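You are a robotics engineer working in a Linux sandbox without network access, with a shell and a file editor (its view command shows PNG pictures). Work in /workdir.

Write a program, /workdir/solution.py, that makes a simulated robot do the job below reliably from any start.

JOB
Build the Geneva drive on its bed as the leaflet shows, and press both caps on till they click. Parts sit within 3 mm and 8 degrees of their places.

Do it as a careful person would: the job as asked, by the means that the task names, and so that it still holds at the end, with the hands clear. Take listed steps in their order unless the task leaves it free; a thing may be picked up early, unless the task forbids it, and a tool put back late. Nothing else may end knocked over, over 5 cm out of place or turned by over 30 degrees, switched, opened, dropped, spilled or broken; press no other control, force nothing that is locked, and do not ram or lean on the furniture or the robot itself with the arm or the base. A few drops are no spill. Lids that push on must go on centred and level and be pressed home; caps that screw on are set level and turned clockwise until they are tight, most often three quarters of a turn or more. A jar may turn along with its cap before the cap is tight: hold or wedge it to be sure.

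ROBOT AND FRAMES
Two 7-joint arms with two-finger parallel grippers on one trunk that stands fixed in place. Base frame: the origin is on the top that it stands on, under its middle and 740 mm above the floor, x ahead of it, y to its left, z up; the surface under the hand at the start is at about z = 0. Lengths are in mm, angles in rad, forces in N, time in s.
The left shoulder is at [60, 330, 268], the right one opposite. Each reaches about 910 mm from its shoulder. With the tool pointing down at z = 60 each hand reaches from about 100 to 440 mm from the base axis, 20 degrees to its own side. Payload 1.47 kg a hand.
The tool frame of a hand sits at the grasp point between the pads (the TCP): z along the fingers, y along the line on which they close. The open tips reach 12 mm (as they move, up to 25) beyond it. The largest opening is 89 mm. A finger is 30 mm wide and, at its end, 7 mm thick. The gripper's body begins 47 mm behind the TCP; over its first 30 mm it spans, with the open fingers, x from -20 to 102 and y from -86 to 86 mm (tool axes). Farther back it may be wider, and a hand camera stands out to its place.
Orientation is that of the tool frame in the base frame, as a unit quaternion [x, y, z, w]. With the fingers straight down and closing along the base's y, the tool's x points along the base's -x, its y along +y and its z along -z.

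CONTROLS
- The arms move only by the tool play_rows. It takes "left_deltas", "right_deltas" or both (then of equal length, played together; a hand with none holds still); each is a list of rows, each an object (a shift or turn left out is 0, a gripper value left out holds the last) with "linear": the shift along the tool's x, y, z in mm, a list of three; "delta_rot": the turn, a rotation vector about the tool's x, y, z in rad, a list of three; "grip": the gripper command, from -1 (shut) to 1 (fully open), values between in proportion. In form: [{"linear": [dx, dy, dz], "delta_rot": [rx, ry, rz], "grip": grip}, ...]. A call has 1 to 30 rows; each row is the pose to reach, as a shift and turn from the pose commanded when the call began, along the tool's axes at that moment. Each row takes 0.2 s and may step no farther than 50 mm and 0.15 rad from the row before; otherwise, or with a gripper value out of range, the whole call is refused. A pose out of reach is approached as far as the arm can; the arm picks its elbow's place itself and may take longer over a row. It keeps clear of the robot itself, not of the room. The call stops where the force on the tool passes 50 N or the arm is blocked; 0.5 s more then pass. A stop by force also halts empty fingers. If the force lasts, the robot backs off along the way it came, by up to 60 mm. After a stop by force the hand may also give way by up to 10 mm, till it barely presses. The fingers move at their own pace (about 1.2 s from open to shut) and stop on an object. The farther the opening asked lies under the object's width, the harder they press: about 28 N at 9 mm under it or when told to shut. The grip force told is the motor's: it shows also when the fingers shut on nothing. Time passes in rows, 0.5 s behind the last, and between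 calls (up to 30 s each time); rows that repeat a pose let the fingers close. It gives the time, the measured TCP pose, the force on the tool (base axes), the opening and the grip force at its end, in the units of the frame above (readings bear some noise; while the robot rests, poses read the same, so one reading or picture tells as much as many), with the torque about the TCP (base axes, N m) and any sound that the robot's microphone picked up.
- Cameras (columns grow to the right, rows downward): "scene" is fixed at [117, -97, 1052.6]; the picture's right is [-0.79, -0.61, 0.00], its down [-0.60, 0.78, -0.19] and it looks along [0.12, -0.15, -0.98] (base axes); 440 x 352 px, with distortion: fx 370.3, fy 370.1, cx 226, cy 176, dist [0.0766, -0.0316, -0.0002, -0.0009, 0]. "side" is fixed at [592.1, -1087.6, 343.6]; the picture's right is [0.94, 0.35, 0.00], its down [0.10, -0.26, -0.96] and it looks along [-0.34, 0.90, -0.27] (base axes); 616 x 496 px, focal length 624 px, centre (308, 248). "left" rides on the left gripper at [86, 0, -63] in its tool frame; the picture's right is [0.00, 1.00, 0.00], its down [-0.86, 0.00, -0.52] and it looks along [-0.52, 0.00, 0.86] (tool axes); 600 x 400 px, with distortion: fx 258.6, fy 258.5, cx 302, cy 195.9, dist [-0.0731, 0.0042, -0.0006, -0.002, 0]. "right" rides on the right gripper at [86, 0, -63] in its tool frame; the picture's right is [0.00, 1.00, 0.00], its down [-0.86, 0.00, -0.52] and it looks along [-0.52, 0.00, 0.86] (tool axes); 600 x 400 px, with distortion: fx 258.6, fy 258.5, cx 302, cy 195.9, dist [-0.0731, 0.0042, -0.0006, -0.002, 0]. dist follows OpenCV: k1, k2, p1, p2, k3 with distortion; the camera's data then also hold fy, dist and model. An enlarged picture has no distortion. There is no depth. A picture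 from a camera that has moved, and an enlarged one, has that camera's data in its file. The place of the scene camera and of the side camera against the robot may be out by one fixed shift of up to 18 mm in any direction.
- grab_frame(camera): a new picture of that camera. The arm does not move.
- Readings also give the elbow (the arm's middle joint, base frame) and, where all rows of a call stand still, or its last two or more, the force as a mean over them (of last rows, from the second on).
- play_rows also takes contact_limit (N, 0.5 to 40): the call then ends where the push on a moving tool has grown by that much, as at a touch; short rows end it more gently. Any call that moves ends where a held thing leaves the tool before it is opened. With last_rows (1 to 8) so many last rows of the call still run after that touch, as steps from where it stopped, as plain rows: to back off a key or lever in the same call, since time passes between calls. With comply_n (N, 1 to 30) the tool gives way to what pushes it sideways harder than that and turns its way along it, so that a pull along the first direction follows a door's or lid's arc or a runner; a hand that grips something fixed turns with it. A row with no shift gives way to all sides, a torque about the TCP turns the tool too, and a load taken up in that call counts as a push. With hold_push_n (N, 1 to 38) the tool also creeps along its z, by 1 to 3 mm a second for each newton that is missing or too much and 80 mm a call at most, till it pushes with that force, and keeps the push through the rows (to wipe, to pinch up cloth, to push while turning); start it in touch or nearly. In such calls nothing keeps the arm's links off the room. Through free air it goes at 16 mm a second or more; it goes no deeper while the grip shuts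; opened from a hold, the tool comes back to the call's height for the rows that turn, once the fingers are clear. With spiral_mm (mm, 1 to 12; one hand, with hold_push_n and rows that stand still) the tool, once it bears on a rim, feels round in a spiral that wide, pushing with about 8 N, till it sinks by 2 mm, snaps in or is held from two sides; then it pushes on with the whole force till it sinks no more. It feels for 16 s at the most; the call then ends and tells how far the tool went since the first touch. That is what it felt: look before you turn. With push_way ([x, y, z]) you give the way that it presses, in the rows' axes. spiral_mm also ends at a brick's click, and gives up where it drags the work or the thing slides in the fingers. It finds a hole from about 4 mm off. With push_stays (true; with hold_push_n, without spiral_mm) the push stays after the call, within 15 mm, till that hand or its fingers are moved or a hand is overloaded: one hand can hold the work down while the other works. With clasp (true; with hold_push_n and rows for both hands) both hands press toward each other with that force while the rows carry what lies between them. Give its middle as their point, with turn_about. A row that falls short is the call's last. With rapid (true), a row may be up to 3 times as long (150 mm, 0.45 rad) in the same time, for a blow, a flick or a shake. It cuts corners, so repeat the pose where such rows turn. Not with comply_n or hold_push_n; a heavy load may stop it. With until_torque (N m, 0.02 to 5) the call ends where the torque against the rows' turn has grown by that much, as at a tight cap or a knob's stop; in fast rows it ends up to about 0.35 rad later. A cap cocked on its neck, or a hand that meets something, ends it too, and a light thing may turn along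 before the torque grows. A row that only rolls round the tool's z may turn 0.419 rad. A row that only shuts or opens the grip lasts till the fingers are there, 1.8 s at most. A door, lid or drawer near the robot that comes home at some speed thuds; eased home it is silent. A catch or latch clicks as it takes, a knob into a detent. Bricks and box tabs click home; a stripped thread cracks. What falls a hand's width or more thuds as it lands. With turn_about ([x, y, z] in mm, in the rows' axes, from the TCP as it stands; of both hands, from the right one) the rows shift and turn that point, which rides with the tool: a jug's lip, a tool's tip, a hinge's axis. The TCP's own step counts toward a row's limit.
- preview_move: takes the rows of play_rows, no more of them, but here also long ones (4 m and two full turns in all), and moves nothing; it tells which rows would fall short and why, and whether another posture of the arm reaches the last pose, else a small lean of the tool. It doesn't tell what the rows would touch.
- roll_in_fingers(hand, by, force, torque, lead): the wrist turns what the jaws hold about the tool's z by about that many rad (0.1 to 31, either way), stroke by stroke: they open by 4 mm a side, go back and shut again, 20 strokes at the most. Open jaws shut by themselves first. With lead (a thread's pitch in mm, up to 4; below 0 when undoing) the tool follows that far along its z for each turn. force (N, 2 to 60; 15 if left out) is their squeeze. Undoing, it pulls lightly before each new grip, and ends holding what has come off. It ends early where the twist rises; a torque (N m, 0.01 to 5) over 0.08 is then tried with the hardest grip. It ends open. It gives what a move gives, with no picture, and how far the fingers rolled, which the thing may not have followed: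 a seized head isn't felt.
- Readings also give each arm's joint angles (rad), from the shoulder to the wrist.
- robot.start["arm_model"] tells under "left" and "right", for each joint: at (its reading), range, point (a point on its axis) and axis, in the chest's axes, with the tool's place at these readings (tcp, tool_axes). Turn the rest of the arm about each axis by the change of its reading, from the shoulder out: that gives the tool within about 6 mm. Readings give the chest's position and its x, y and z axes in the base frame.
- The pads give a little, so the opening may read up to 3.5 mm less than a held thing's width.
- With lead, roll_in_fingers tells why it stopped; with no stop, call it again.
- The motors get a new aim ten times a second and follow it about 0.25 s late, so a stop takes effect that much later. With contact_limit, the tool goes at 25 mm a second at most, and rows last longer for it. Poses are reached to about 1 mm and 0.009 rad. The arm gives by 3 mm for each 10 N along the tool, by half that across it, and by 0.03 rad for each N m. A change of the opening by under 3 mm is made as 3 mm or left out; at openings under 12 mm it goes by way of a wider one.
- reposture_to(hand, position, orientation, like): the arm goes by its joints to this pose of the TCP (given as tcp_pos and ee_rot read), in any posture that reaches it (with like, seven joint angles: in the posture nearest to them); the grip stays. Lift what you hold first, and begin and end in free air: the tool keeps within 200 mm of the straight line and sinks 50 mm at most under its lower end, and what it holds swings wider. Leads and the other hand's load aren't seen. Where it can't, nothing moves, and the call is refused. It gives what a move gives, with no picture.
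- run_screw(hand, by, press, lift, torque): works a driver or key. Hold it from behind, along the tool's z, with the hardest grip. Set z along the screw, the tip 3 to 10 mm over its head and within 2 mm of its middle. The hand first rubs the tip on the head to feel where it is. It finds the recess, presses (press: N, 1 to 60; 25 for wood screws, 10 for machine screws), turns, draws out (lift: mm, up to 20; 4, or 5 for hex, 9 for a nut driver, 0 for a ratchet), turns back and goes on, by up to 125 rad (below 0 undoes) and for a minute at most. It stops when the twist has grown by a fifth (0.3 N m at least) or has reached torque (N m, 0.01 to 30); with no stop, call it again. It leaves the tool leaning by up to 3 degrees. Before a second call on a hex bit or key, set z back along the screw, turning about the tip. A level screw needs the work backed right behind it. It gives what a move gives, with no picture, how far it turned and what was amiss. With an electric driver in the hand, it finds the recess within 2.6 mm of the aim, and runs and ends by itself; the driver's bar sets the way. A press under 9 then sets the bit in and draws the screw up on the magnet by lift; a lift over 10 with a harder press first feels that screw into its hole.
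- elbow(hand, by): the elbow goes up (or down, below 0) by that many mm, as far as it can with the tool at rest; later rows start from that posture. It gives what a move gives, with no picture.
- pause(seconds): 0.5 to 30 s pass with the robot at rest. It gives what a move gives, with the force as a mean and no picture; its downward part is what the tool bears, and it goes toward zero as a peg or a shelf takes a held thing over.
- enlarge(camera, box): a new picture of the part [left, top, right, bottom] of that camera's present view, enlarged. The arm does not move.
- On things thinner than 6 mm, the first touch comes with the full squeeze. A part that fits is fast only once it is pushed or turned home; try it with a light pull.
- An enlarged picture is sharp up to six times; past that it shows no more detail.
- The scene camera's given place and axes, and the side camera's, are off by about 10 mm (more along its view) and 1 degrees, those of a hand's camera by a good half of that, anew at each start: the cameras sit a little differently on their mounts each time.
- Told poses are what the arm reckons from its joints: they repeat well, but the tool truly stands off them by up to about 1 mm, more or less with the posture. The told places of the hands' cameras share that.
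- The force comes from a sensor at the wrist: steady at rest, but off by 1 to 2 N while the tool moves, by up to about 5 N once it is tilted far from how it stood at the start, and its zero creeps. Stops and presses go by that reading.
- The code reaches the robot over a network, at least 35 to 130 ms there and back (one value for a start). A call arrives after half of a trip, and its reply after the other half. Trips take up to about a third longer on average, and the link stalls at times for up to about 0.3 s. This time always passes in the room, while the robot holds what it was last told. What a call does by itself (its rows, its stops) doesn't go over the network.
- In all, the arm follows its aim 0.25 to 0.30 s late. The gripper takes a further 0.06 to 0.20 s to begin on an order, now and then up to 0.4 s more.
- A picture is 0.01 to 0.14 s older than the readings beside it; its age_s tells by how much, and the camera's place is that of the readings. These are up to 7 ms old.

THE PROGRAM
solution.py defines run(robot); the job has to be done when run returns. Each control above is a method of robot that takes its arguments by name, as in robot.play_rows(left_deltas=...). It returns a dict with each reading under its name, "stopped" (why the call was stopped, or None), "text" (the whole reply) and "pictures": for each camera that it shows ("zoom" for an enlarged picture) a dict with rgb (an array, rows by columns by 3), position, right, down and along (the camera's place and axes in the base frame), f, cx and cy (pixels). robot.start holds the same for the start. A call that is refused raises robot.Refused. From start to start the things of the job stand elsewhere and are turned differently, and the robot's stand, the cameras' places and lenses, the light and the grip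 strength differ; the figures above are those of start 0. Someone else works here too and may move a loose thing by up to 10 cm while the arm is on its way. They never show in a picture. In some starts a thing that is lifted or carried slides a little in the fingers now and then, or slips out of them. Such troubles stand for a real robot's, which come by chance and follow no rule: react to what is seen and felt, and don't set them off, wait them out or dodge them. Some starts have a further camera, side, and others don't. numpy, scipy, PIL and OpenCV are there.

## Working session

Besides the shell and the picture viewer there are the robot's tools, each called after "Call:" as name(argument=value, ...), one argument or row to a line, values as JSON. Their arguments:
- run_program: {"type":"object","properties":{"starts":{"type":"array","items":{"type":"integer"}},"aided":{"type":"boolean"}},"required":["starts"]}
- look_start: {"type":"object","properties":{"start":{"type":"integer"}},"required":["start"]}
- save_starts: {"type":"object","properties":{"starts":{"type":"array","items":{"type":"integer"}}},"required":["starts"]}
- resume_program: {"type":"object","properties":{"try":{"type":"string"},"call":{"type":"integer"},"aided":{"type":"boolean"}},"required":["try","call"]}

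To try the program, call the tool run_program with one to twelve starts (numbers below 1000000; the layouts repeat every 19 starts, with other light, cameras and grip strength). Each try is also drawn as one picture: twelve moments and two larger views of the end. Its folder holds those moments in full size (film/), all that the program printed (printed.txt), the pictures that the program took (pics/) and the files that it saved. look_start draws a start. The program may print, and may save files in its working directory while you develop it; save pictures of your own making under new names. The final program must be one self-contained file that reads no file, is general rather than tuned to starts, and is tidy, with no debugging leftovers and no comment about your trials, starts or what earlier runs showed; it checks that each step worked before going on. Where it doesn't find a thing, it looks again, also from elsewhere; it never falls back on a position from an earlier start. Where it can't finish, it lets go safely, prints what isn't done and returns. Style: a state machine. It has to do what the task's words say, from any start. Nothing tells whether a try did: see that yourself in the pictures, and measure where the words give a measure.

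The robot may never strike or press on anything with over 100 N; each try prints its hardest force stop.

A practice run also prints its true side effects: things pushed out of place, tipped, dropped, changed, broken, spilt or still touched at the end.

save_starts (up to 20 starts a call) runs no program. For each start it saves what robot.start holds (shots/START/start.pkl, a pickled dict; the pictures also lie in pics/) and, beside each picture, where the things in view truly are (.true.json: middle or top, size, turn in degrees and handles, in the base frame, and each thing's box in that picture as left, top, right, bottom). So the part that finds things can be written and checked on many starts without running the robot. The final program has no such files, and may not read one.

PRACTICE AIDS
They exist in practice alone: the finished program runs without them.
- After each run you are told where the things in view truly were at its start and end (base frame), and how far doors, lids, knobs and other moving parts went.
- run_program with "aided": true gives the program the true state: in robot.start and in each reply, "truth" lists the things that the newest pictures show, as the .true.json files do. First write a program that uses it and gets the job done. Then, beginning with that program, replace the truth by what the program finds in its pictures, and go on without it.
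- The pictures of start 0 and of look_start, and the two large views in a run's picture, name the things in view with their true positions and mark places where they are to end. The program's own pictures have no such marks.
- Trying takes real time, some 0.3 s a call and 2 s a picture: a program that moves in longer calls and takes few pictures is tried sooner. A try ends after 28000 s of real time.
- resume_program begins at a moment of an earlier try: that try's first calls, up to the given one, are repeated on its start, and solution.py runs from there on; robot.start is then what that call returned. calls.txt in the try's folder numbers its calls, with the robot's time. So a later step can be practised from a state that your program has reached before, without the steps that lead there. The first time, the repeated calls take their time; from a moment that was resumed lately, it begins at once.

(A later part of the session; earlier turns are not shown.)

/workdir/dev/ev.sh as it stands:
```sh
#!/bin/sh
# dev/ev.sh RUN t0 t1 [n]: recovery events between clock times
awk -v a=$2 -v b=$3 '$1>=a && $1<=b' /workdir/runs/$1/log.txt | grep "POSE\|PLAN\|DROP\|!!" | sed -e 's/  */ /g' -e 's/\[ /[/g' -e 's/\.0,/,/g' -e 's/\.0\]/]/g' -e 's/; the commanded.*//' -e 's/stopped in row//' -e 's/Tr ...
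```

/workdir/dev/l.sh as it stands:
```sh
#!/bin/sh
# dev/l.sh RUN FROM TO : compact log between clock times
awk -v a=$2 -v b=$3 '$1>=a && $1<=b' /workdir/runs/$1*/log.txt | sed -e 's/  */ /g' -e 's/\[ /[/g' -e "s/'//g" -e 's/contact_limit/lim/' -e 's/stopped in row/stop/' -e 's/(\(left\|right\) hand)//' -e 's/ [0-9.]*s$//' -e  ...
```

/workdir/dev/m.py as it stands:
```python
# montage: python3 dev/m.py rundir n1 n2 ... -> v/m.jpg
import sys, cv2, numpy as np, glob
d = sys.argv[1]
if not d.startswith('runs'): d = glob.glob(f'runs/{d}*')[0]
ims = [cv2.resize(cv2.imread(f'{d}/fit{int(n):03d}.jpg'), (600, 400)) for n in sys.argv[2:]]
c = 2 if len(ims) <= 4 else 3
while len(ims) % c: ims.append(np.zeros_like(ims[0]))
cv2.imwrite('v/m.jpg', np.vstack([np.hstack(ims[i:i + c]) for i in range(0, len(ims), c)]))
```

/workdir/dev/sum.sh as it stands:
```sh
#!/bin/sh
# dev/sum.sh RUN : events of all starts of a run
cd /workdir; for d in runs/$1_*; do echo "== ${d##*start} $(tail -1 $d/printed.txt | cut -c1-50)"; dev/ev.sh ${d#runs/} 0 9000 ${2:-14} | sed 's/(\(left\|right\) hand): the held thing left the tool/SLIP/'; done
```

Call:
run_program(
  starts=[147,133,156,157,158,159,160,161,162,163,164,165],
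  aided=true,
)

```text
start 147: the program ran to its end; ended at 1609 s after 1241 calls; force stops 0; side effects: none; picture: runs/041_start147/film.png
truly, at the start (base frame, mm): drive bed middle [330.0, -370.0, 38.0], turned 120.0 degrees; short collar middle [266.0, 134.0, 4.0], turned -169.0 degrees; tall collar middle [561.0, -151.0, 9.0], turned 132.0 degrees; crank wheel middle [-40.0, -214.0, 22.0], turned -51.0 degrees; pin roller middle [326.0, -20.0, 5.0], turned 95.0 degrees; star wheel middle [505.0, -270.0, 17.0], turned -52.0 degrees; crank handle middle [111.0, -17.0, 20.0], turned 168.0 degrees; index dial middle [409.0, -45.0, 5.0], turned 119.0 degrees; dial pointer middle [212.0, 60.0, 33.0], turned -65.0 degrees; post cap middle [261.0, -166.0, 8.0], turned -128.0 degrees; post cap middle [478.0, -449.0, 8.0], turned 127.0 degrees; leaflet middle [518.0, 98.0, 133.0], turned -48.0 degrees; pointer block middle [212.0, 61.0, 11.0], turned -65.0 degrees
truly, at the end (base frame, mm): drive bed middle [330.0, -370.0, 38.0], turned 120.0 degrees; short collar middle [356.0, -415.0, 19.0], turned 110.0 degrees; tall collar middle [321.0, -355.0, 24.0], turned -132.0 degrees; crank wheel middle [356.0, -416.0, 45.0], turned -60.0 degrees; pin roller middle [373.0, -446.0, 36.0], turned -14.0 degrees; star wheel middle [321.0, -355.0, 49.0], turned -60.0 degrees; crank handle middle [363.0, -427.0, 76.0], turned -60.0 degrees; index dial middle [509.0, -76.0, 25.0], turned -121.0 degrees; dial pointer middle [212.0, 60.0, 33.0], turned -65.0 degrees; post cap middle [261.0, -166.0, 8.0], turned -128.0 degrees; post cap middle [478.0, -449.0, 8.0], turned 127.0 degrees
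Not fitted: dial, pointer, cap, cap

start 133: the program ran to its end; ended at 586 s after 451 calls; force stops 0; side effects: none; picture: runs/041_start133/film.png
truly, at the start (base frame, mm): drive bed middle [322.0, -333.0, 38.0], turned -125.0 degrees; short collar middle [166.0, 140.0, 4.0], turned 165.0 degrees; tall collar middle [447.0, -77.0, 9.0], turned -101.0 degrees; crank wheel middle [173.0, -5.0, 22.0], turned -137.0 degrees; pin roller middle [291.0, -170.0, 5.0], turned 36.0 degrees; star wheel middle [564.0, -427.0, 17.0], turned -37.0 degrees; crank handle middle [103.0, -174.0, 20.0], turned -180.0 degrees; index dial middle [454.0, -214.0, 5.0], turned 61.0 degrees; dial pointer middle [339.0, 2.0, 33.0], turned -29.0 degrees; post cap middle [541.0, -214.0, 8.0], turned -89.0 degrees; post cap middle [454.0, -599.0, 8.0], turned -78.0 degrees; leaflet middle [588.0, 12.0, 133.0], turned -46.0 degrees; pointer block middle [337.0, 3.0, 11.0], turned -29.0 degrees
truly, at the end (base frame, mm): drive bed middle [322.0, -333.0, 38.0], turned -125.0 degrees; short collar middle [352.0, -291.0, 19.0], turned 132.0 degrees; tall collar middle [312.0, -348.0, 24.0], turned -95.0 degrees; crank wheel middle [352.0, -290.0, 45.0], turned 55.0 degrees; pin roller middle [372.0, -262.0, 36.0], turned 54.0 degrees; star wheel middle [311.0, -348.0, 49.0], turned -5.0 degrees; crank handle middle [361.0, -279.0, 76.0], turned 55.0 degrees; index dial middle [312.0, -348.0, 61.0], turned 54.0 degrees; dial pointer middle [282.0, -390.0, 41.0], turned -125.0 degrees; post cap middle [352.0, -291.0, 74.0], turned -66.0 degrees; post cap middle [312.0, -348.0, 74.0], turned -66.0 degrees
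The Geneva drive is built.

start 156: the program ran to its end; ended at 561 s after 445 calls; force stops 0; side effects: none; picture: runs/041_start156/film.png
truly, at the start (base frame, mm): drive bed middle [389.0, 35.0, 38.0], turned 3.0 degrees; short collar middle [712.0, -32.0, 4.0], turned 43.0 degrees; tall collar middle [591.0, -142.0, 9.0], turned 58.0 degrees; crank wheel middle [71.0, 138.0, 22.0], turned 38.0 degrees; pin roller middle [226.0, 135.0, 5.0], turned -139.0 degrees; star wheel middle [811.0, 16.0, 17.0], turned 88.0 degrees; crank handle middle [371.0, -133.0, 20.0], turned -131.0 degrees; index dial middle [557.0, 87.0, 5.0], turned 159.0 degrees; dial pointer middle [371.0, 167.0, 34.0], turned 17.0 degrees; post cap middle [675.0, -99.0, 8.0], turned -154.0 degrees; post cap middle [691.0, 54.0, 8.0], turned 132.0 degrees; pointer block middle [370.0, 166.0, 11.0], turned 17.0 degrees; leaflet middle [572.0, 329.0, 133.0], turned 0.0 degrees
truly, at the end (base frame, mm): drive bed middle [389.0, 35.0, 38.0], turned 3.0 degrees; short collar middle [337.0, 32.0, 19.0], turned 121.0 degrees; tall collar middle [407.0, 36.0, 24.0], turned 8.0 degrees; crank wheel middle [338.0, 32.0, 45.0], turned -175.0 degrees; pin roller middle [303.0, 29.0, 36.0], turned -108.0 degrees; star wheel middle [407.0, 35.0, 49.0], turned 123.0 degrees; crank handle middle [323.0, 31.0, 76.0], turned -175.0 degrees; index dial middle [408.0, 36.0, 61.0], turned 123.0 degrees; dial pointer middle [459.0, 38.0, 41.0], turned 3.0 degrees; post cap middle [337.0, 32.0, 74.0], turned -122.0 degrees; post cap middle [407.0, 36.0, 74.0], turned 138.0 degrees
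The Geneva drive is built.

start 157: the program ran to its end; ended at 736 s after 540 calls; force stops 0; side effects: none; picture: runs/041_start157/film.png
truly, at the start (base frame, mm): drive bed middle [355.0, -192.0, 38.0], turned -38.0 degrees; short collar middle [132.0, -224.0, 4.0], turned 40.0 degrees; tall collar middle [491.0, -535.0, 9.0], turned -8.0 degrees; crank wheel middle [185.0, 142.0, 22.0], turned 68.0 degrees; pin roller middle [196.0, -121.0, 5.0], turned 161.0 degrees; star wheel middle [590.0, -249.0, 17.0], turned 139.0 degrees; crank handle middle [125.0, 17.0, 20.0], turned 62.0 degrees; index dial middle [413.0, -425.0, 5.0], turned 171.0 degrees; dial pointer middle [271.0, 53.0, 34.0], turned -59.0 degrees; post cap middle [216.0, -236.0, 8.0], turned 35.0 degrees; post cap middle [529.0, -363.0, 8.0], turned 3.0 degrees; leaflet middle [551.0, 66.0, 133.0], turned -43.0 degrees; pointer block middle [271.0, 55.0, 11.0], turned -59.0 degrees
truly, at the end (base frame, mm): drive bed middle [355.0, -192.0, 38.0], turned -38.0 degrees; short collar middle [314.0, -160.0, 19.0], turned 44.0 degrees; tall collar middle [369.0, -203.0, 24.0], turned 17.0 degrees; crank wheel middle [314.0, -160.0, 45.0], turned 141.0 degrees; pin roller middle [287.0, -138.0, 36.0], turned 57.0 degrees; star wheel middle [369.0, -203.0, 49.0], turned 143.0 degrees; crank handle middle [304.0, -152.0, 76.0], turned 141.0 degrees; index dial middle [370.0, -203.0, 61.0], turned -157.0 degrees; dial pointer middle [410.0, -234.0, 40.0], turned -38.0 degrees; post cap middle [314.0, -160.0, 74.0], turned -90.0 degrees; post cap middle [370.0, -203.0, 74.0], turned 12.0 degrees
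The Geneva drive is built.

start 158: the program ran to its end; ended at 558 s after 443 calls; force stops 0; side effects: none; picture: runs/041_start158/film.png
truly, at the start (base frame, mm): drive bed middle [244.0, -219.0, 38.0], turned -134.0 degrees; short collar middle [407.0, -116.0, 4.0], turned 63.0 degrees; tall collar middle [369.0, -81.0, 9.0], turned 114.0 degrees; crank wheel middle [176.0, 81.0, 22.0], turned -144.0 degrees; pin roller middle [253.0, -62.0, 5.0], turned 45.0 degrees; star wheel middle [508.0, -319.0, 17.0], turned 52.0 degrees; crank handle middle [102.0, -110.0, 20.0], turned 147.0 degrees; index dial middle [332.0, -428.0, 5.0], turned 52.0 degrees; dial pointer middle [318.0, -16.0, 34.0], turned -40.0 degrees; post cap middle [455.0, -527.0, 8.0], turned 133.0 degrees; post cap middle [458.0, -93.0, 8.0], turned 44.0 degrees; leaflet middle [592.0, 1.0, 133.0], turned -47.0 degrees; pointer block middle [317.0, -15.0, 11.0], turned -40.0 degrees
truly, at the end (base frame, mm): drive bed middle [244.0, -219.0, 38.0], turned -134.0 degrees; short collar middle [280.0, -182.0, 19.0], turned 84.0 degrees; tall collar middle [231.0, -232.0, 24.0], turned 126.0 degrees; crank wheel middle [280.0, -182.0, 45.0], turned 47.0 degrees; pin roller middle [303.0, -156.0, 36.0], turned 47.0 degrees; star wheel middle [231.0, -232.0, 49.0], turned 46.0 degrees; crank handle middle [289.0, -172.0, 76.0], turned 47.0 degrees; index dial middle [231.0, -232.0, 61.0], turned 46.0 degrees; dial pointer middle [195.0, -269.0, 41.0], turned -134.0 degrees; post cap middle [231.0, -232.0, 74.0], turned -179.0 degrees; post cap middle [280.0, -182.0, 74.0], turned 74.0 degrees
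The Geneva drive is built.

start 159: the program ran to its end; ended at 561 s after 445 calls; force stops 0; side effects: none; picture: runs/041_start159/film.png
truly, at the start (base frame, mm): drive bed middle [488.0, -67.0, 38.0], turned 91.0 degrees; short collar middle [620.0, 90.0, 4.0], turned -168.0 degrees; tall collar middle [704.0, 50.0, 9.0], turned -107.0 degrees; crank wheel middle [228.0, -1.0, 22.0], turned -63.0 degrees; pin roller middle [363.0, -144.0, 5.0], turned -53.0 degrees; star wheel middle [858.0, 10.0, 17.0], turned -21.0 degrees; crank handle middle [478.0, -307.0, 20.0], turned -41.0 degrees; index dial middle [699.0, -88.0, 5.0], turned -49.0 degrees; dial pointer middle [358.0, 82.0, 34.0], turned 1.0 degrees; post cap middle [822.0, -248.0, 8.0], turned -103.0 degrees; post cap middle [597.0, -88.0, 8.0], turned -56.0 degrees; pointer block middle [356.0, 82.0, 11.0], turned 1.0 degrees; leaflet middle [574.0, 259.0, 133.0], turned -2.0 degrees
truly, at the end (base frame, mm): drive bed middle [488.0, -67.0, 38.0], turned 91.0 degrees; short collar middle [489.0, -119.0, 19.0], turned -174.0 degrees; tall collar middle [487.0, -49.0, 24.0], turned -40.0 degrees; crank wheel middle [489.0, -119.0, 45.0], turned -89.0 degrees; pin roller middle [489.0, -154.0, 36.0], turned 12.0 degrees; star wheel middle [487.0, -49.0, 49.0], turned 31.0 degrees; crank handle middle [489.0, -133.0, 76.0], turned -89.0 degrees; index dial middle [488.0, -49.0, 61.0], turned -29.0 degrees; dial pointer middle [486.0, 2.0, 41.0], turned 91.0 degrees; post cap middle [489.0, -119.0, 74.0], turned -26.0 degrees; post cap middle [487.0, -49.0, 74.0], turned -56.0 degrees
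The Geneva drive is built.

start 160: the program ran to its end; ended at 622 s after 472 calls; force stops 0; side effects: none; picture: runs/041_start160/film.png
truly, at the start (base frame, mm): drive bed middle [500.0, 5.0, 38.0], turned 0.0 degrees; short collar middle [316.0, -248.0, 4.0], turned -34.0 degrees; tall collar middle [611.0, -129.0, 9.0], turned -39.0 degrees; crank wheel middle [220.0, 83.0, 22.0], turned -155.0 degrees; pin roller middle [290.0, -54.0, 5.0], turned -105.0 degrees; star wheel middle [797.0, -120.0, 17.0], turned -169.0 degrees; crank handle middle [458.0, -199.0, 20.0], turned -88.0 degrees; index dial middle [528.0, 147.0, 5.0], turned 85.0 degrees; dial pointer middle [379.0, 144.0, 33.0], turned 13.0 degrees; post cap middle [456.0, -117.0, 8.0], turned -11.0 degrees; post cap middle [685.0, 103.0, 8.0], turned -164.0 degrees; pointer block middle [378.0, 144.0, 11.0], turned 13.0 degrees; leaflet middle [596.0, 324.0, 133.0], turned 7.0 degrees
truly, at the end (base frame, mm): drive bed middle [500.0, 5.0, 38.0], turned 0.0 degrees; short collar middle [448.0, 5.0, 19.0], turned -38.0 degrees; tall collar middle [518.0, 5.0, 24.0], turned -43.0 degrees; crank wheel middle [448.0, 5.0, 45.0], turned 180.0 degrees; pin roller middle [414.0, 5.0, 36.0], turned -148.0 degrees; star wheel middle [518.0, 5.0, 49.0], turned 180.0 degrees; crank handle middle [434.0, 5.0, 76.0], turned 180.0 degrees; index dial middle [518.0, 5.0, 61.0], turned 60.0 degrees; dial pointer middle [570.0, 5.0, 41.0], turned 0.0 degrees; post cap middle [518.0, 5.0, 74.0], turned -10.0 degrees; post cap middle [448.0, 5.0, 74.0], turned -172.0 degrees
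The Geneva drive is built.

start 161: the program ran to its end; ended at 548 s after 452 calls; force stops 0; side effects: none; picture: runs/041_start161/film.png
truly, at the start (base frame, mm): drive bed middle [395.0, -155.0, 38.0], turned 38.0 degrees; short collar middle [260.0, -127.0, 4.0], turned 120.0 degrees; tall collar middle [597.0, -317.0, 9.0], turned 60.0 degrees; crank wheel middle [144.0, -83.0, 22.0], turned 101.0 degrees; pin roller middle [232.0, -226.0, 5.0], turned -89.0 degrees; star wheel middle [308.0, -394.0, 17.0], turned 65.0 degrees; crank handle middle [90.0, 115.0, 20.0], turned 73.0 degrees; index dial middle [513.0, -370.0, 5.0], turned 47.0 degrees; dial pointer middle [270.0, 20.0, 34.0], turned -33.0 degrees; post cap middle [433.0, -352.0, 8.0], turned -154.0 degrees; post cap middle [607.0, -483.0, 8.0], turned -145.0 degrees; leaflet middle [523.0, 46.0, 133.0], turned -46.0 degrees; pointer block middle [269.0, 21.0, 11.0], turned -33.0 degrees
truly, at the end (base frame, mm): drive bed middle [395.0, -155.0, 38.0], turned 38.0 degrees; short collar middle [354.0, -187.0, 19.0], turned 114.0 degrees; tall collar middle [410.0, -144.0, 24.0], turned 59.0 degrees; crank wheel middle [354.0, -187.0, 45.0], turned -142.0 degrees; pin roller middle [327.0, -208.0, 36.0], turned -96.0 degrees; star wheel middle [410.0, -144.0, 49.0], turned 98.0 degrees; crank handle middle [343.0, -196.0, 76.0], turned -142.0 degrees; index dial middle [410.0, -143.0, 61.0], turned 38.0 degrees; dial pointer middle [450.0, -112.0, 41.0], turned 37.0 degrees; post cap middle [354.0, -187.0, 74.0], turned -125.0 degrees; post cap middle [409.0, -144.0, 74.0], turned -118.0 degrees
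The Geneva drive is built.

start 162: the program ran to its end; ended at 510 s after 414 calls; force stops 0; side effects: none; picture: runs/041_start162/film.png
truly, at the start (base frame, mm): drive bed middle [435.0, 172.0, 38.0], turned 70.0 degrees; short collar middle [600.0, 7.0, 4.0], turned -119.0 degrees; tall collar middle [275.0, 165.0, 9.0], turned -76.0 degrees; crank wheel middle [670.0, 187.0, 22.0], turned 83.0 degrees; pin roller middle [740.0, 43.0, 5.0], turned -39.0 degrees; star wheel middle [226.0, 17.0, 17.0], turned 175.0 degrees; crank handle middle [518.0, -35.0, 20.0], turned -93.0 degrees; index dial middle [408.0, -60.0, 5.0], turned 109.0 degrees; dial pointer middle [638.0, -63.0, 34.0], turned -167.0 degrees; post cap middle [222.0, 113.0, 8.0], turned -10.0 degrees; post cap middle [435.0, 2.0, 8.0], turned -62.0 degrees; leaflet middle [564.0, -280.0, 133.0], turned -178.0 degrees; pointer block middle [640.0, -62.0, 11.0], turned -167.0 degrees
truly, at the end (base frame, mm): drive bed middle [435.0, 172.0, 38.0], turned 70.0 degrees; short collar middle [417.0, 123.0, 19.0], turned -138.0 degrees; tall collar middle [441.0, 189.0, 24.0], turned -95.0 degrees; crank wheel middle [418.0, 123.0, 45.0], turned -108.0 degrees; pin roller middle [407.0, 89.0, 36.0], turned -112.0 degrees; star wheel middle [441.0, 189.0, 49.0], turned -170.0 degrees; crank handle middle [414.0, 110.0, 76.0], turned -108.0 degrees; index dial middle [441.0, 189.0, 61.0], turned 130.0 degrees; dial pointer middle [459.0, 237.0, 41.0], turned 70.0 degrees; post cap middle [441.0, 189.0, 74.0], turned 6.0 degrees; post cap middle [418.0, 123.0, 74.0], turned -112.0 degrees
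The Geneva drive is built.

start 163: the program ran to its end; ended at 597 s after 441 calls; force stops 0; side effects: none; picture: runs/041_start163/film.png
truly, at the start (base frame, mm): drive bed middle [583.0, 37.0, 38.0], turned 90.0 degrees; short collar middle [423.0, -135.0, 4.0], turned 56.0 degrees; tall collar middle [726.0, 30.0, 9.0], turned 136.0 degrees; crank wheel middle [271.0, 122.0, 22.0], turned 167.0 degrees; pin roller middle [169.0, -94.0, 5.0], turned 60.0 degrees; star wheel middle [848.0, -32.0, 17.0], turned -142.0 degrees; crank handle middle [370.0, -32.0, 20.0], turned 142.0 degrees; index dial middle [491.0, -125.0, 5.0], turned 153.0 degrees; dial pointer middle [410.0, 107.0, 34.0], turned 29.0 degrees; post cap middle [736.0, -154.0, 8.0], turned -3.0 degrees; post cap middle [474.0, -16.0, 8.0], turned -66.0 degrees; pointer block middle [409.0, 106.0, 11.0], turned 29.0 degrees; leaflet middle [612.0, 282.0, 133.0], turned -5.0 degrees
truly, at the end (base frame, mm): drive bed middle [583.0, 37.0, 38.0], turned 90.0 degrees; short collar middle [583.0, -15.0, 19.0], turned 51.0 degrees; tall collar middle [583.0, 55.0, 24.0], turned 108.0 degrees; crank wheel middle [583.0, -15.0, 45.0], turned -89.0 degrees; pin roller middle [584.0, -50.0, 36.0], turned 29.0 degrees; star wheel middle [583.0, 54.0, 49.0], turned -89.0 degrees; crank handle middle [584.0, -29.0, 76.0], turned -89.0 degrees; index dial middle [583.0, 54.0, 61.0], turned 151.0 degrees; dial pointer middle [583.0, 106.0, 41.0], turned 90.0 degrees; post cap middle [583.0, -15.0, 74.0], turned 53.0 degrees; post cap middle [583.0, 55.0, 74.0], turned -65.0 degrees
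The Geneva drive is built.

start 164: the program ran to its end; ended at 665 s after 529 calls; force stops 0; side effects: none; picture: runs/041_start164/film.png
truly, at the start (base frame, mm): drive bed middle [348.0, -275.0, 38.0], turned -39.0 degrees; short collar middle [177.0, -125.0, 4.0], turned 12.0 degrees; tall collar middle [438.0, -172.0, 9.0], turned -60.0 degrees; crank wheel middle [166.0, 35.0, 22.0], turned 25.0 degrees; pin roller middle [86.0, -215.0, 5.0], turned -117.0 degrees; star wheel middle [585.0, -396.0, 17.0], turned 166.0 degrees; crank handle middle [405.0, -72.0, 20.0], turned 123.0 degrees; index dial middle [381.0, -541.0, 5.0], turned 132.0 degrees; dial pointer middle [292.0, -28.0, 33.0], turned -65.0 degrees; post cap middle [251.0, -379.0, 8.0], turned -178.0 degrees; post cap middle [235.0, -431.0, 8.0], turned 42.0 degrees; leaflet middle [552.0, -7.0, 133.0], turned -46.0 degrees; pointer block middle [291.0, -26.0, 11.0], turned -65.0 degrees; leaflet middle [779.0, 213.0, 133.0], turned 135.0 degrees
truly, at the end (base frame, mm): drive bed middle [348.0, -275.0, 38.0], turned -39.0 degrees; short collar middle [307.0, -242.0, 19.0], turned -34.0 degrees; tall collar middle [362.0, -286.0, 24.0], turned -66.0 degrees; crank wheel middle [307.0, -242.0, 45.0], turned 142.0 degrees; pin roller middle [280.0, -221.0, 36.0], turned 141.0 degrees; star wheel middle [362.0, -286.0, 49.0], turned 141.0 degrees; crank handle middle [297.0, -234.0, 76.0], turned 142.0 degrees; index dial middle [362.0, -286.0, 61.0], turned -39.0 degrees; dial pointer middle [402.0, -318.0, 41.0], turned -39.0 degrees; post cap middle [307.0, -242.0, 74.0], turned 151.0 degrees; post cap middle [362.0, -286.0, 74.0], turned 61.0 degrees
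The Geneva drive is built.

start 165: the program ran to its end; ended at 523 s after 427 calls; force stops 0; side effects: none; picture: runs/041_start165/film.png
truly, at the start (base frame, mm): drive bed middle [316.0, -228.0, 38.0], turned -44.0 degrees; short collar middle [353.0, -77.0, 4.0], turned 91.0 degrees; tall collar middle [408.0, -411.0, 9.0], turned -27.0 degrees; crank wheel middle [202.0, -347.0, 22.0], turned 51.0 degrees; pin roller middle [245.0, -73.0, 5.0], turned 177.0 degrees; star wheel middle [484.0, -329.0, 17.0], turned -33.0 degrees; crank handle middle [139.0, -98.0, 20.0], turned 143.0 degrees; index dial middle [521.0, -199.0, 5.0], turned 125.0 degrees; dial pointer middle [156.0, 10.0, 34.0], turned -36.0 degrees; post cap middle [443.0, -131.0, 8.0], turned 95.0 degrees; post cap middle [459.0, -448.0, 8.0], turned -37.0 degrees; leaflet middle [517.0, 13.0, 133.0], turned -44.0 degrees; pointer block middle [154.0, 11.0, 11.0], turned -36.0 degrees
truly, at the end (base frame, mm): drive bed middle [316.0, -228.0, 38.0], turned -44.0 degrees; short collar middle [279.0, -192.0, 19.0], turned 92.0 degrees; tall collar middle [329.0, -240.0, 24.0], turned -8.0 degrees; crank wheel middle [279.0, -192.0, 45.0], turned 135.0 degrees; pin roller middle [254.0, -167.0, 36.0], turned 71.0 degrees; star wheel middle [329.0, -240.0, 49.0], turned -44.0 degrees; crank handle middle [269.0, -182.0, 76.0], turned 135.0 degrees; index dial middle [329.0, -240.0, 61.0], turned -164.0 degrees; dial pointer middle [365.0, -276.0, 40.0], turned -44.0 degrees; post cap middle [329.0, -241.0, 74.0], turned 108.0 degrees; post cap middle [279.0, -192.0, 74.0], turned -52.0 degrees
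The Geneva drive is built.
```

```bash
cd /workdir; cp -r src src_041; dev/sum.sh 041 9 | cut -c1-200
```

```text
== 133 The Geneva drive is built.
 254 #195 POSE49 roller 0.75 at [327 -121 5. ] tilt 0 true [([328, -121, 5], 0)]
== 147 Not fitted: dial, pointer, cap, cap
 125 #96 POSE19 short collar 0.72 at [294 87 4. ] tilt 0 true [([295, 88, 4], 0)]
 193 #141 !!  3 SLIP
 222 #165 POSE36 tall collar 0.72 at [565 -149 8.5] tilt 0 true [([566, -150, 9], 0)]
 476 #357 !!  7 SLIP
 497 #374 POSE91 dial 0.15 at [327 -368 55.4] tilt 52 true [([509, -76, 25], 90)]
 570 #434 POSE99 dial 0.30 at [527 -25 39.8] tilt 46 true [([509, -76, 25], 90)]
 670 #510 POSE108 dial 0.27 at [8 -346 23.8] tilt 58 true [([509, -76, 25], 90)]
 811 #615 !! it is nowhere to be seen
 853 #641 POSE121 dial 0.14 at [328. -369 55.6] tilt 50 true [([509, -76, 25], 90)]
== 156 The Geneva drive is built.
 252 #197 POSE47 roller 0.76 at [244 207 5. ] tilt 0 true [([244, 207, 5], 0)]
== 157 The Geneva drive is built.
 194 #143 !! it is not in the hand
 221 #164 POSE37 crank wheel 0.70 at [183. 142 21.5] tilt 0 true [([184, 144, 22], 0)]
 562 #422 POSE110 cap 0.78 at [230 -82 7.5] tilt 0 true [([231, -82, 8], 0), ([529, -363, 8], 0)]
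 638 #469 !!  3 SLIP
 661 #490 POSE123 cap 0.81 at [520 -363. 7.5] tilt 0 true [([314, -160, 74], 0), ([522, -363, 8], 0)]
== 158 The Geneva drive is built.
 235 #186 POSE47 roller 0.77 at [300 -89 5. ] tilt 0 true [([300, -90, 5], 0)]
== 159 The Geneva drive is built.
 129 #96 POSE18 short collar 0.81 at [541 72 4. ] tilt 0 true [([542, 71, 4], 0)]
== 160 The Geneva drive is built.
 303 #238 !!  3 SLIP
 328 #260 POSE67 handle 0.76 at [458 -199 20. ] tilt 0 true [([458, -200, 20], 0)]
== 161 The Geneva drive is built.
 156 #126 POSE30 tall collar 0.79 at [566 -224 8.5] tilt 0 true [([566, -225, 9], 0)]
== 162 The Geneva drive is built.
== 163 The Geneva drive is built.
== 164 The Geneva drive is built.
 352 #289 !!  6 SLIP
 373 #310 POSE81 dial 0.14 at [330 -257 36.6] tilt 40 true [([402, -387, 16], 153)]
 424 #346 POSE87 dial 0.79 at [401 -387 15.9] tilt 27 true [([402, -387, 16], 153)]
 596 #482 POSE123 cap 0.81 at [248. -375 7.5] tilt 0 true [([307, -242, 74], 0), ([248, -376, 8], 0)]
== 165 The Geneva drive is built.
```

```bash
cd /workdir; dev/l.sh 041_start164 335 353 170; dev/l.sh 041_start147 462 477 170; grep "dial" runs/041_start164/log.txt | tail -2 | cut -c1-150; python3 dev/m.py 041_start164 76 86 87 $(grep " dial 0" runs/041_start164/log.txt | tail -1 | sed 's/.*fit\([0-9]*\).*/\1/')
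```

```text
 335.0 #275 play r 11 [250.3 184.5 2.4] p [379.7 -543.6 132.8] F [-0.1 -0.1 0.1] o 88.8 q [0.2 -0.2 -0.8 2.5 -0.2 0.8] 
 336.7 #276 repo r 0 p [379.8 -543.6 132.5] F [0. -0.2 0.2] o 88.8 
 336.7 #277 fit76 dial 0.75 moved [-0.3 3.2 0. ] [0. 0. 0.3] err [-0.2 0.5 0. ] 0.3 tilt 0
 336.7 #277 GRASP dial 
 338.6 #278 play r 1 [0. -3.2 -0.3] p [380.7 -540.8 133. ] F [-0.1 -0.1 0.3] o 60.9 
 343.7 #280 play r 8 [0.1 -0.8 108.7] {lim: 5} p [381.2 -539.8 24.1] F [-0.1 -0.1 0.2] o 60.9 
 343.7 #281 fit77 dial 0.82 moved [-0.8 0.3 0. ] [0. 0.1 0. ] err [-1. 0.8 0. ] 0.3 tilt 0
 344.7 #282 play r 1 [-1. 0.7 -0.2] p [379.8 -539.1 24.3] F [0.1 -0.2 0.2] o 60.9 
 346.1 #283 play r 2 [0. 0. 0.] p [379.9 -539.1 24.4] F [0.1 -0.1 0.6] o 50.1 
 347.4 #284 play r 3 [-0. -0. -23.] p [379.1 -539.2 47.9] F [-0.1 0. -0.2] o 50.1 
 347.4 #284 CARRY dial 
 348.6 #286 play r 2 [-9.3 -79.2 0.5] p [394.9 -461.6 48. ] F [-0.3 -0.3 0.1] o 50.1 
 350.6 #287 play r 7 [-0. -0. -85.1] p [395.2 -461.7 133.2] F [-0.1 -0.3 -0.1] o 50.1 
 352.6 #289 play r 7 [-79.9 -160.1 -7.8] p [371.6 -310.7 141.7] F [-0.2 -0.6 0.3] o 39.9 stop 6 : the held thing left the tool {heard: thud} 
 352.6 #289 !! Trouble stop 6 : the held thing left the tool; the commanded pose is now the measured one
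 352.6 #289 RECOVER dial 
 465.4 #348 play r 8 [-0.2 -0.3 108. ] {lim: 5} p [409.5 -45.7 25. ] F [-0.2 0.3 0.6] o 60.8 
 465.4 #349 fit88 dial 0.75 moved [0. 0.4 0. ] [-0. 0.1 0.3] err [0.3 -0.2 0. ] 0.0 tilt 0
 466.5 #350 play r 1 [-0.1 -0.6 0.7] p [409.2 -45.9 24. ] F [0.1 0.2 0.4] o 60.8 
 468.2 #351 play r 2 [-0. -0. -0.] p [408.9 -44.5 23.9] F [-0.2 0.2 0.6] o 50.1 
 469.4 #352 play r 3 [-0. 0. -23.] p [408.3 -45.4 47. ] F [-0.3 0.2 -0.1] o 50.1 
 469.4 #352 CARRY dial 
 471.8 #354 play r 4 [-41.9 157.3 0.3] p [406. -207.8 46.6] F [-0.3 0.5 0.1] o 50.1 
 474.7 #355 play r 7 [-0. 0. -85.5] p [405.8 -207.1 132.3] F [-0.2 0.3 0.1] o 50.1 
 476.6 #357 play r 7 [-118.5 122.2 -9.7] p [321. -354.3 142. ] F [-0.3 0.6 0.5] o 40.0 stop 7 : the held thing left the tool 
 476.6 #357 !! Trouble stop 7 : the held thing left the tool; the commanded pose is now the measured one
 476.6 #357 RECOVER dial 
 515.9 #415   fit109 dial 0.79 moved [ 0.4 -0.2 -0.2] [-0.3  0.  -0.1] err [-0.7 -0.4 -0.2] -0.4 tilt 180 0.1s
 653.2 #521   fit133 dial 0.77 moved [ 0.3 -0.3  0.1] [-0.2  0.2  0.2] err [-0.7 -0.1  0.1] -0.1 tilt 180 0.1s
```

View /workdir/v/m.jpg

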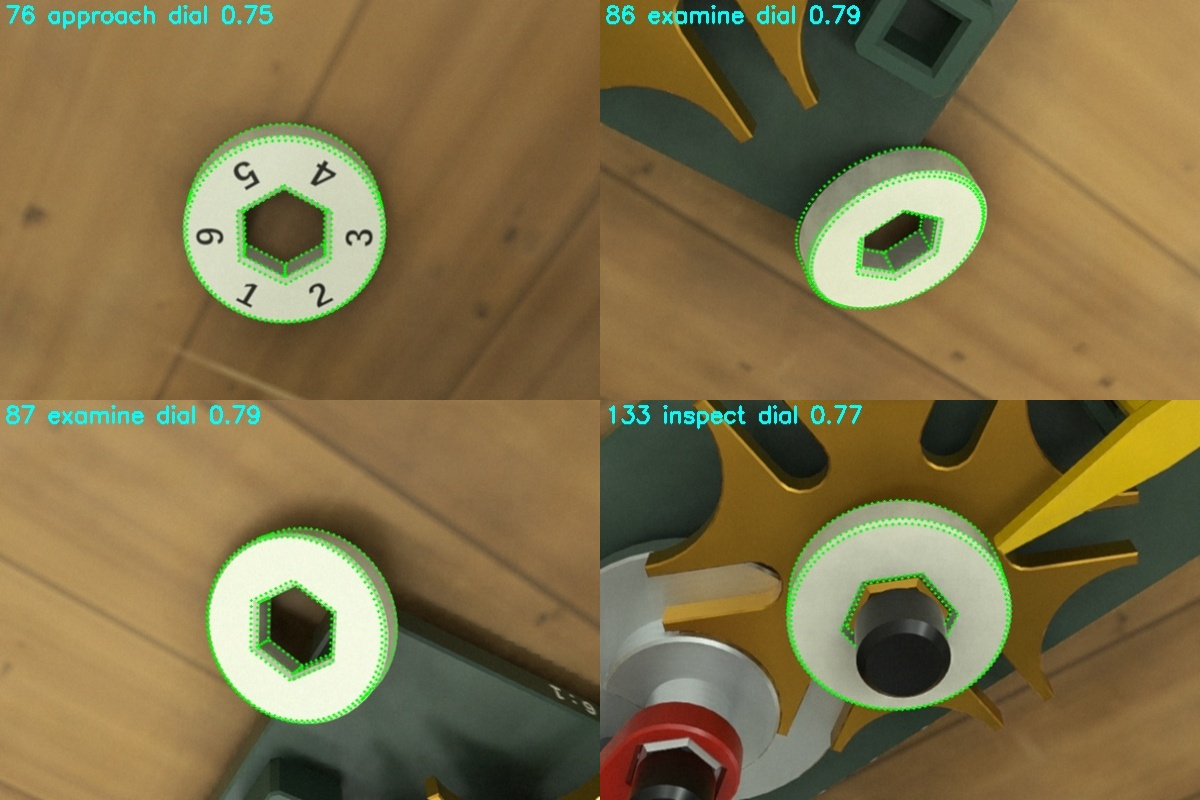

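```bash
cd /workdir; grep -E "LEADS|POSE" runs/041_start147/log.txt | sed -n '5,16p' | sed 's/  */ /g; s/\. / /g; s/\.\]/]/g' | cut -c1-330; cat dev/fp.py dev/lv.py dev/upt.py; cat src/10_shapes.py | sed -n '60,206p'
```

```text
 497.4 #374 POSE91 dial 0.15 at [ 327.6 -368.4 55.4] tilt 52 true [([509.0, -76.0, 25.0], 90)] 10.9s
 514.7 #382 LEADS92 dial last [ 321 -354] 0.14[-166 -472] 0.09[ 6 -452] 0.07[494 -80] 0.06[-250 -484] 0.05[-128 -548] 0.05[ 28 -498] 0.13[494 -80] 0.50[ 321 -354] true [([509.0, -76.0, 25.0], 90)]
 520.4 #389 LEADS93 dial last [ 321 -354] 0.05[ 24 -280] 0.09[ 24 -280] 0.50[ 321 -354] true [([509.0, -76.0, 25.0], 90)]
 529.1 #397 LEADS94 dial last [ 321 -354] 0.18[ 384 -453] 0.14[ 292 -425] 0.10[ 327 -471] 0.05[ 20 -374] 0.50[ 321 -354] true [([509.0, -76.0, 25.0], 90)]
 538.7 #411 LEADS95 dial last [ 321 -354] 0.26[618 472] 0.25[-20 360] 0.14[ 122 -720] 0.11[542 486] 0.10[ 214 -420] 0.07[ 132 -756] 0.47[618 472] 0.42[-22 362] 0.20[542 486] 0.19[ 178 -544] 0.17[ 214 -420] 0.13[322 218] 0.50[ 321 -354] true [([509.0, -76.0, 25.0], 90)]
 551.4 #420 LEADS96 dial last [ 321 -354] 0.40[498 -64] 0.26[-66 360] 0.10[656 -38] 0.09[680 30] 0.07[ -62 -446] 0.06[ 0 -586] 0.72[498 -64] 0.43[-64 358] 0.18[656 -38] 0.16[680 30] 0.50[ 321 -354] true [([509.0, -76.0, 25.0], 90)]
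 570.0 #434 POSE99 dial 0.30 at [527.3 -25.2 39.8] tilt 46 true [([509.0, -76.0, 25.0], 90)] 9.5s
 586.1 #442 LEADS100 dial last [ 321 -354] 0.14[-166 -472] 0.08[494 -78] 0.08[ 6 -452] 0.07[-250 -484] 0.06[ 26 -494] 0.05[-128 -544] 0.15[494 -78] 0.50[ 321 -354] true [([509.0, -76.0, 25.0], 90)]
 591.7 #449 LEADS101 dial last [ 321 -354] 0.05[ 24 -280] 0.09[ 24 -280] 0.50[ 321 -354] true [([509.0, -76.0, 25.0], 90)]
 600.6 #457 LEADS102 dial last [ 321 -354] 0.18[ 412 -427] 0.15[ 292 -425] 0.11[ 327 -471] 0.05[ 18 -374] 0.04[ 273 -396] 0.50[ 321 -354] true [([509.0, -76.0, 25.0], 90)]
 610.1 #471 LEADS103 dial last [ 321 -354] 0.25[618 472] 0.25[-20 360] 0.14[ 122 -720] 0.11[542 486] 0.10[ 214 -422] 0.08[ 132 -756] 0.46[618 472] 0.42[-22 362] 0.20[542 486] 0.19[ 178 -544] 0.18[ 214 -422] 0.13[322 218] 0.50[ 321 -354] true [([509.0, -76.0, 25.0], 90)]
 624.5 #480 LEADS104 dial last [ 321 -354] 0.39[496 -62] 0.26[-64 358] 0.10[658 -36] 0.09[680 32] 0.07[ -62 -448] 0.05[ 2 -586] 0.71[496 -62] 0.43[-64 356] 0.18[658 -36] 0.16[680 32] 0.50[ 321 -354] true [([509.0, -76.0, 25.0], 90)]
# find_pose on stored views: python3 dev/fp.py RUN:n1,n2,n3 ...
from fits import *
import sys
from pl import NM
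ims=[]
for a in sys.argv[1:]:
    r,ns=a.split(':'); D=[load(f'runs/{r}/fit{int(n):03d}.pkl') for n in ns.split(',')]; K=D[0]['K']
    t=time.time(); sc,p=find_pose([(d['view'],d['screens']) for d in D],K,apply(D[0]['start'],K.shape.middle),32)
    T=[q for q in D[-1]['truth'] or [] if q['name']==NM[K.name]]
    print(a,K.name,f'{sc:.2f}',apply(p,K.shape.middle),f'tilt {np.degrees(np.arccos(p[2,2].clip(-1,1))):.0f} {time.time()-t:.1f}s',[(q['centre'],q['tilt']) for q in T])
    ims+=[cv2.resize(draw(d['view'],[(K.shape,p)],1,d['screens']),(600,400)) for d in D]
c=2 if len(ims) in(2,4) else 3
while len(ims)%c: ims.append(0*ims[0])
cv2.imwrite('v/m.jpg',np.vstack([np.hstack(ims[i:i+c]) for i in range(0,len(ims),c)]))
from ld import *
ims=[]
for a in sys.argv[1:]:
    r,s,n=a.split(':'); f=f'runs/{r}_start{s}/wide{n}.pkl'; d=pickle.load(open(f,'rb')); B,arms=restore(f,d); p=B.parts[d['part']]; p.last_place=d['last']; v=vw(d); t=true_of(B,p,d['truth'])
    c=chart_of(B,v); lk=(c.likeness(p.kind.tint)*c.seen).astype(np.uint8); im=np.ascontiguousarray(v.rgb[:,:,::-1])
    cv2.drawContours(im,cv2.findContours(lk,cv2.RETR_LIST,cv2.CHAIN_APPROX_NONE)[0],-1,(255,0,255),1)
    cv2.circle(im,tuple(v.project(t).astype(int).tolist()),40,(0,255,0),2)
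    for st,q in leads(B,v,p):
        u=tuple(v.project(q).astype(int).tolist()); cv2.circle(im,u,28,(255,255,0),2); cv2.putText(im,f'{st:.2f}',(u[0]+28,u[1]),0,1,(255,255,0),2)
    ims.append(im)
cv2.imwrite('v/m.jpg',mont(ims,2,750,520))
from pl import *
for s in map(int,sys.argv[1:]):
  for k,down in [(3,RIM),(8,RIM),(8,TOP),(0,RIM),(1,RIM)]+[(7,d) for d in POINTER_KIND.sides]+[(7,FOOT)]+[(5,d) for d in HANDLE_KIND.sides]:
    o=[]
    for yaw in (0,1.5,3,4.5):
        B,arms=setup(s); p=B.parts[k]
        for q in B.parts[:k]: q.put(q.home,q.base); q.fitted=True
        at=p.middle[:2] if k!=7 else B.parts[4].last_place if 0 else np.array(setup(s)[0].parts[4].middle[:2])
        p.put(flat(*at,0,yaw)@p.shape.standing(leaning(down))); t0=time.time()
        o_=[B.main_arm,B.other(B.main_arm)]; pl=Planner(B,p,o_).plan() or Planner(B,p,o_,True).plan()
        d=lambda c:np.degrees(np.arccos(np.clip(c,-1,1)))
        o.append('NONE' if pl is None else f"{pl.arm.side[0]}{'F' if pl.final else ''} {d(-(p.pose@pl.grasp)[2,2]):.0f}>{d(-(pl.goal@pl.grasp)[2,2]):.0f} p{d(pl.goal[2,2]):.0f} z{p.shape.lowest(pl.goal):.1f}"); o[-1]+=f' {time.time()-t0:.0f}s'
    print(s,p.kind.name,down,' | '.join(o),flush=True)

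def circle(radius, x=0.0, y=0.0):
    return arc(x, y, radius, 0, TAU, min(0.2, 0.5 / radius ** 0.5))[:-1]


def hexagon(flats):
    angles = np.arange(6) * TAU / 6 + TAU / 12
    return flats / 3 ** 0.5 * np.c_[np.cos(angles), np.sin(angles)]


def rectangle(length, width, x=0.0, y=0.0, corner=0.0):
    signs = np.array([(1, 1), (-1, 1), (-1, -1), (1, -1)])
    centres = signs * (length / 2 - corner, width / 2 - corner) + (x, y)
    if not corner:
        return centres
    return np.vstack([arc(*c, corner, k * TAU / 4, (k + 1) * TAU / 4, 0.3) for k, c in enumerate(centres)])


def offset(polygon, distance):
    """A counter-clockwise polygon grown by distance."""
    along = unit(np.roll(polygon, -1, 0) - polygon)
    after = np.c_[along[:, 1], -along[:, 0]]
    before = np.roll(after, 1, 0)
    return polygon + distance * (after + before) / (1 + (after * before).sum(1, keepdims=True))


class Prism:
    """An outline drawn up from z0 to z1, with a bevel and perhaps a bevelled hole; under holds these for its foot."""

    def __init__(self, outline, z0, z1, bevel=0.0, hole=None, hole_bevel=0.0, under=None):
        self.outline, self.z0, self.z1 = np.asarray(outline, float), z0, z1
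        self.over = bevel, hole, hole_bevel
        self.under = under or self.over
        self.walls = [(self.outline, bevel, z0 + (under[0] if under else 0))]
        if hole is not None:
            self.walls.append((hole[::-1], hole_bevel, min(z0, 0) + hole_bevel))
        self.low = np.r_[self.outline.min(0) - 1, z0]
        self.high = np.r_[self.outline.max(0) + 1, z1]
        self.cell = max(0.1, (self.high - self.low)[:2].max() / 600)

    @cached_property
    def mirrored(self):
        return Prism(self.outline, -self.z1, -self.z0, *self.under, under=self.over)

    @cached_property
    def ceiling(self):
        """A map of the height of the top."""
        solid = np.zeros(np.ceil((self.high - self.low)[1::-1] / self.cell).astype(int) + 1, np.uint8)
        heights = np.full(solid.shape, self.z1, np.float32)
        for k, (wall, size, _) in enumerate(self.walls):
            solid[:] = k
            cv2.fillPoly(solid, [np.round((wall - self.low[:2]) / self.cell * 16).astype(np.int32)], 1 - k, shift=4)
            depth = (cv2.distanceTransform(solid, cv2.DIST_L2, 5) - 1.5) * self.cell
            heights = np.minimum(heights, np.where(depth > 0.1, self.z1 - size + depth, -np.inf))
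        return heights

    def contains(self, points):
        cells = np.round((points[..., :2] - self.low[:2]) / self.cell).astype(int)
        columns = np.clip(cells[..., 0], 0, self.ceiling.shape[1] - 1)
        rows = np.clip(cells[..., 1], 0, self.ceiling.shape[0] - 1)
        return (points[..., 2] > self.z0) & (points[..., 2] < self.ceiling[rows, columns] - 0.15)

    def top_points(self, gap):
        grid = np.mgrid[self.low[0] + gap / 2:self.high[0]:gap, self.low[1] + gap / 2:self.high[1]:gap].reshape(2, -1).T
        points = np.c_[grid, np.full(len(grid), self.z1)]
        return points[self.contains(points - (0, 0, 0.2))]

    def hides(self, points, eye):
        if eye[2] < self.z0:
            return self.mirrored.hides(points * MIRROR, eye * MIRROR)
        rays = eye - points
        rays[np.abs(rays) < 1e-9] = 1e-9
        first, second = (self.low - points) / rays, (self.high - points) / rays
        enter = np.maximum(np.minimum(first, second).max(1), 0)
        leave = np.minimum(np.maximum(first, second).min(1), 1)
        hit = enter < leave
        steps = enter[hit, None] + (leave - enter)[hit, None] * np.linspace(0.02, 0.98, 16)
        hit[hit] = self.contains(points[hit, None] + steps[..., None] * rays[hit, None]).any(1)
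        return hit

    def edges(self, eye):
        """End points of the creases and outlines that face the eye."""
        if eye[2] < self.z0:
            return self.mirrored.edges(eye * MIRROR) * MIRROR
        found = []
        for wall, bevel, foot in self.walls:
            along = unit(np.roll(wall, -1, 0) - wall)
            ahead = ((eye[:2] - wall) * np.c_[along[:, 1], -along[:, 0]]).sum(1)
            side, top = ahead > 0, np.full(len(wall), eye[2] > self.z1)
            slope = ahead + eye[2] - self.z1 + bevel > 0
            rings = [(wall, foot, side), (wall, self.z1 - bevel, side | (slope if bevel else top))]
            if bevel:
                rings.append((offset(wall, -bevel), self.z1, slope | top))
            for ring, z, seen in rings:
                points = np.c_[ring, np.full(len(ring), z)]
                found.append(np.stack([points, np.roll(points, -1, 0)], 1)[seen])
            sharp = (along * np.roll(along, 1, 0)).sum(1) < 0.85
            corners = wall[(side != np.roll(side, 1)) | (side & sharp)]
            found.append(np.stack([np.c_[corners, np.full(len(corners), z)] for z in (foot, self.z1 - bevel)], 1))
        return np.concatenate(found)


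class Shape:
    """A rigid thing made of prisms; its frame lies at its foot, on the axis of its bore or stem."""

    def __init__(self, *prisms):
        self.prisms = prisms
        self.corners = np.vstack([np.c_[p.outline, np.full(len(p.outline), z)] for p in prisms for z in (p.z0, p.z1)])
        self.middle = (self.corners.min(0) + self.corners.max(0)) / 2
        self.radius = norm(self.corners - self.middle, axis=1).max()
        low, high = np.array([(p.low + (1, 1, 0), p.high - (1, 1, 0)) for p in prisms]).transpose(1, 0, 2)
        self.boxes = (low + high) / 2, (high - low) / 2

    @cached_property
    def cloud(self):
        """Points all over the surface, for keeping clear of it."""
        gap = max(3.0, self.radius / 16)
        points = []
        for prism in self.prisms:
            rim = np.vstack([np.linspace(a, b, int(norm(b - a) / gap) + 2)[:-1]
                             for a, b in zip(prism.outline, np.roll(prism.outline, -1, 0))])
            levels = np.linspace(prism.z0, prism.z1, int((prism.z1 - prism.z0) / 10) + 2)
            points += [np.c_[rim, np.full(len(rim), z)] for z in levels] + [prism.top_points(1.5 * gap)]
        return np.vstack(points)

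    def lowest(self, pose):
        return apply(pose, self.corners)[:, 2].min()

    def standing(self, rotation):
        """Its pose when it is turned so and touches the bench, with its middle over the origin."""
        x, y, _ = rotation @ self.middle
        return frame((-x, -y, -(self.corners @ rotation[2]).min()), rotation)

    def hides(self, points, eye):
        return np.any([p.hides(points, eye) for p in self.prisms], axis=0)

    def edge_points(self, eye, spacing):
        """Evenly spaced points on the edges seen from the eye, with the edges' directions."""
        ends = np.concatenate([p.edges(eye) for p in self.prisms])
        spans = ends[:, 1] - ends[:, 0]
        lengths = norm(spans, axis=1)
        run = np.cumsum(lengths)
        at = np.arange(spacing / 2, run[-1], spacing)
        index = np.searchsorted(run, at)
        points = ends[index, 1] - spans[index] * ((run[index] - at) / lengths[index])[:, None]
        seen = ~self.hides(points, eye)
        return points[seen], unit(spans[index])[seen]
```

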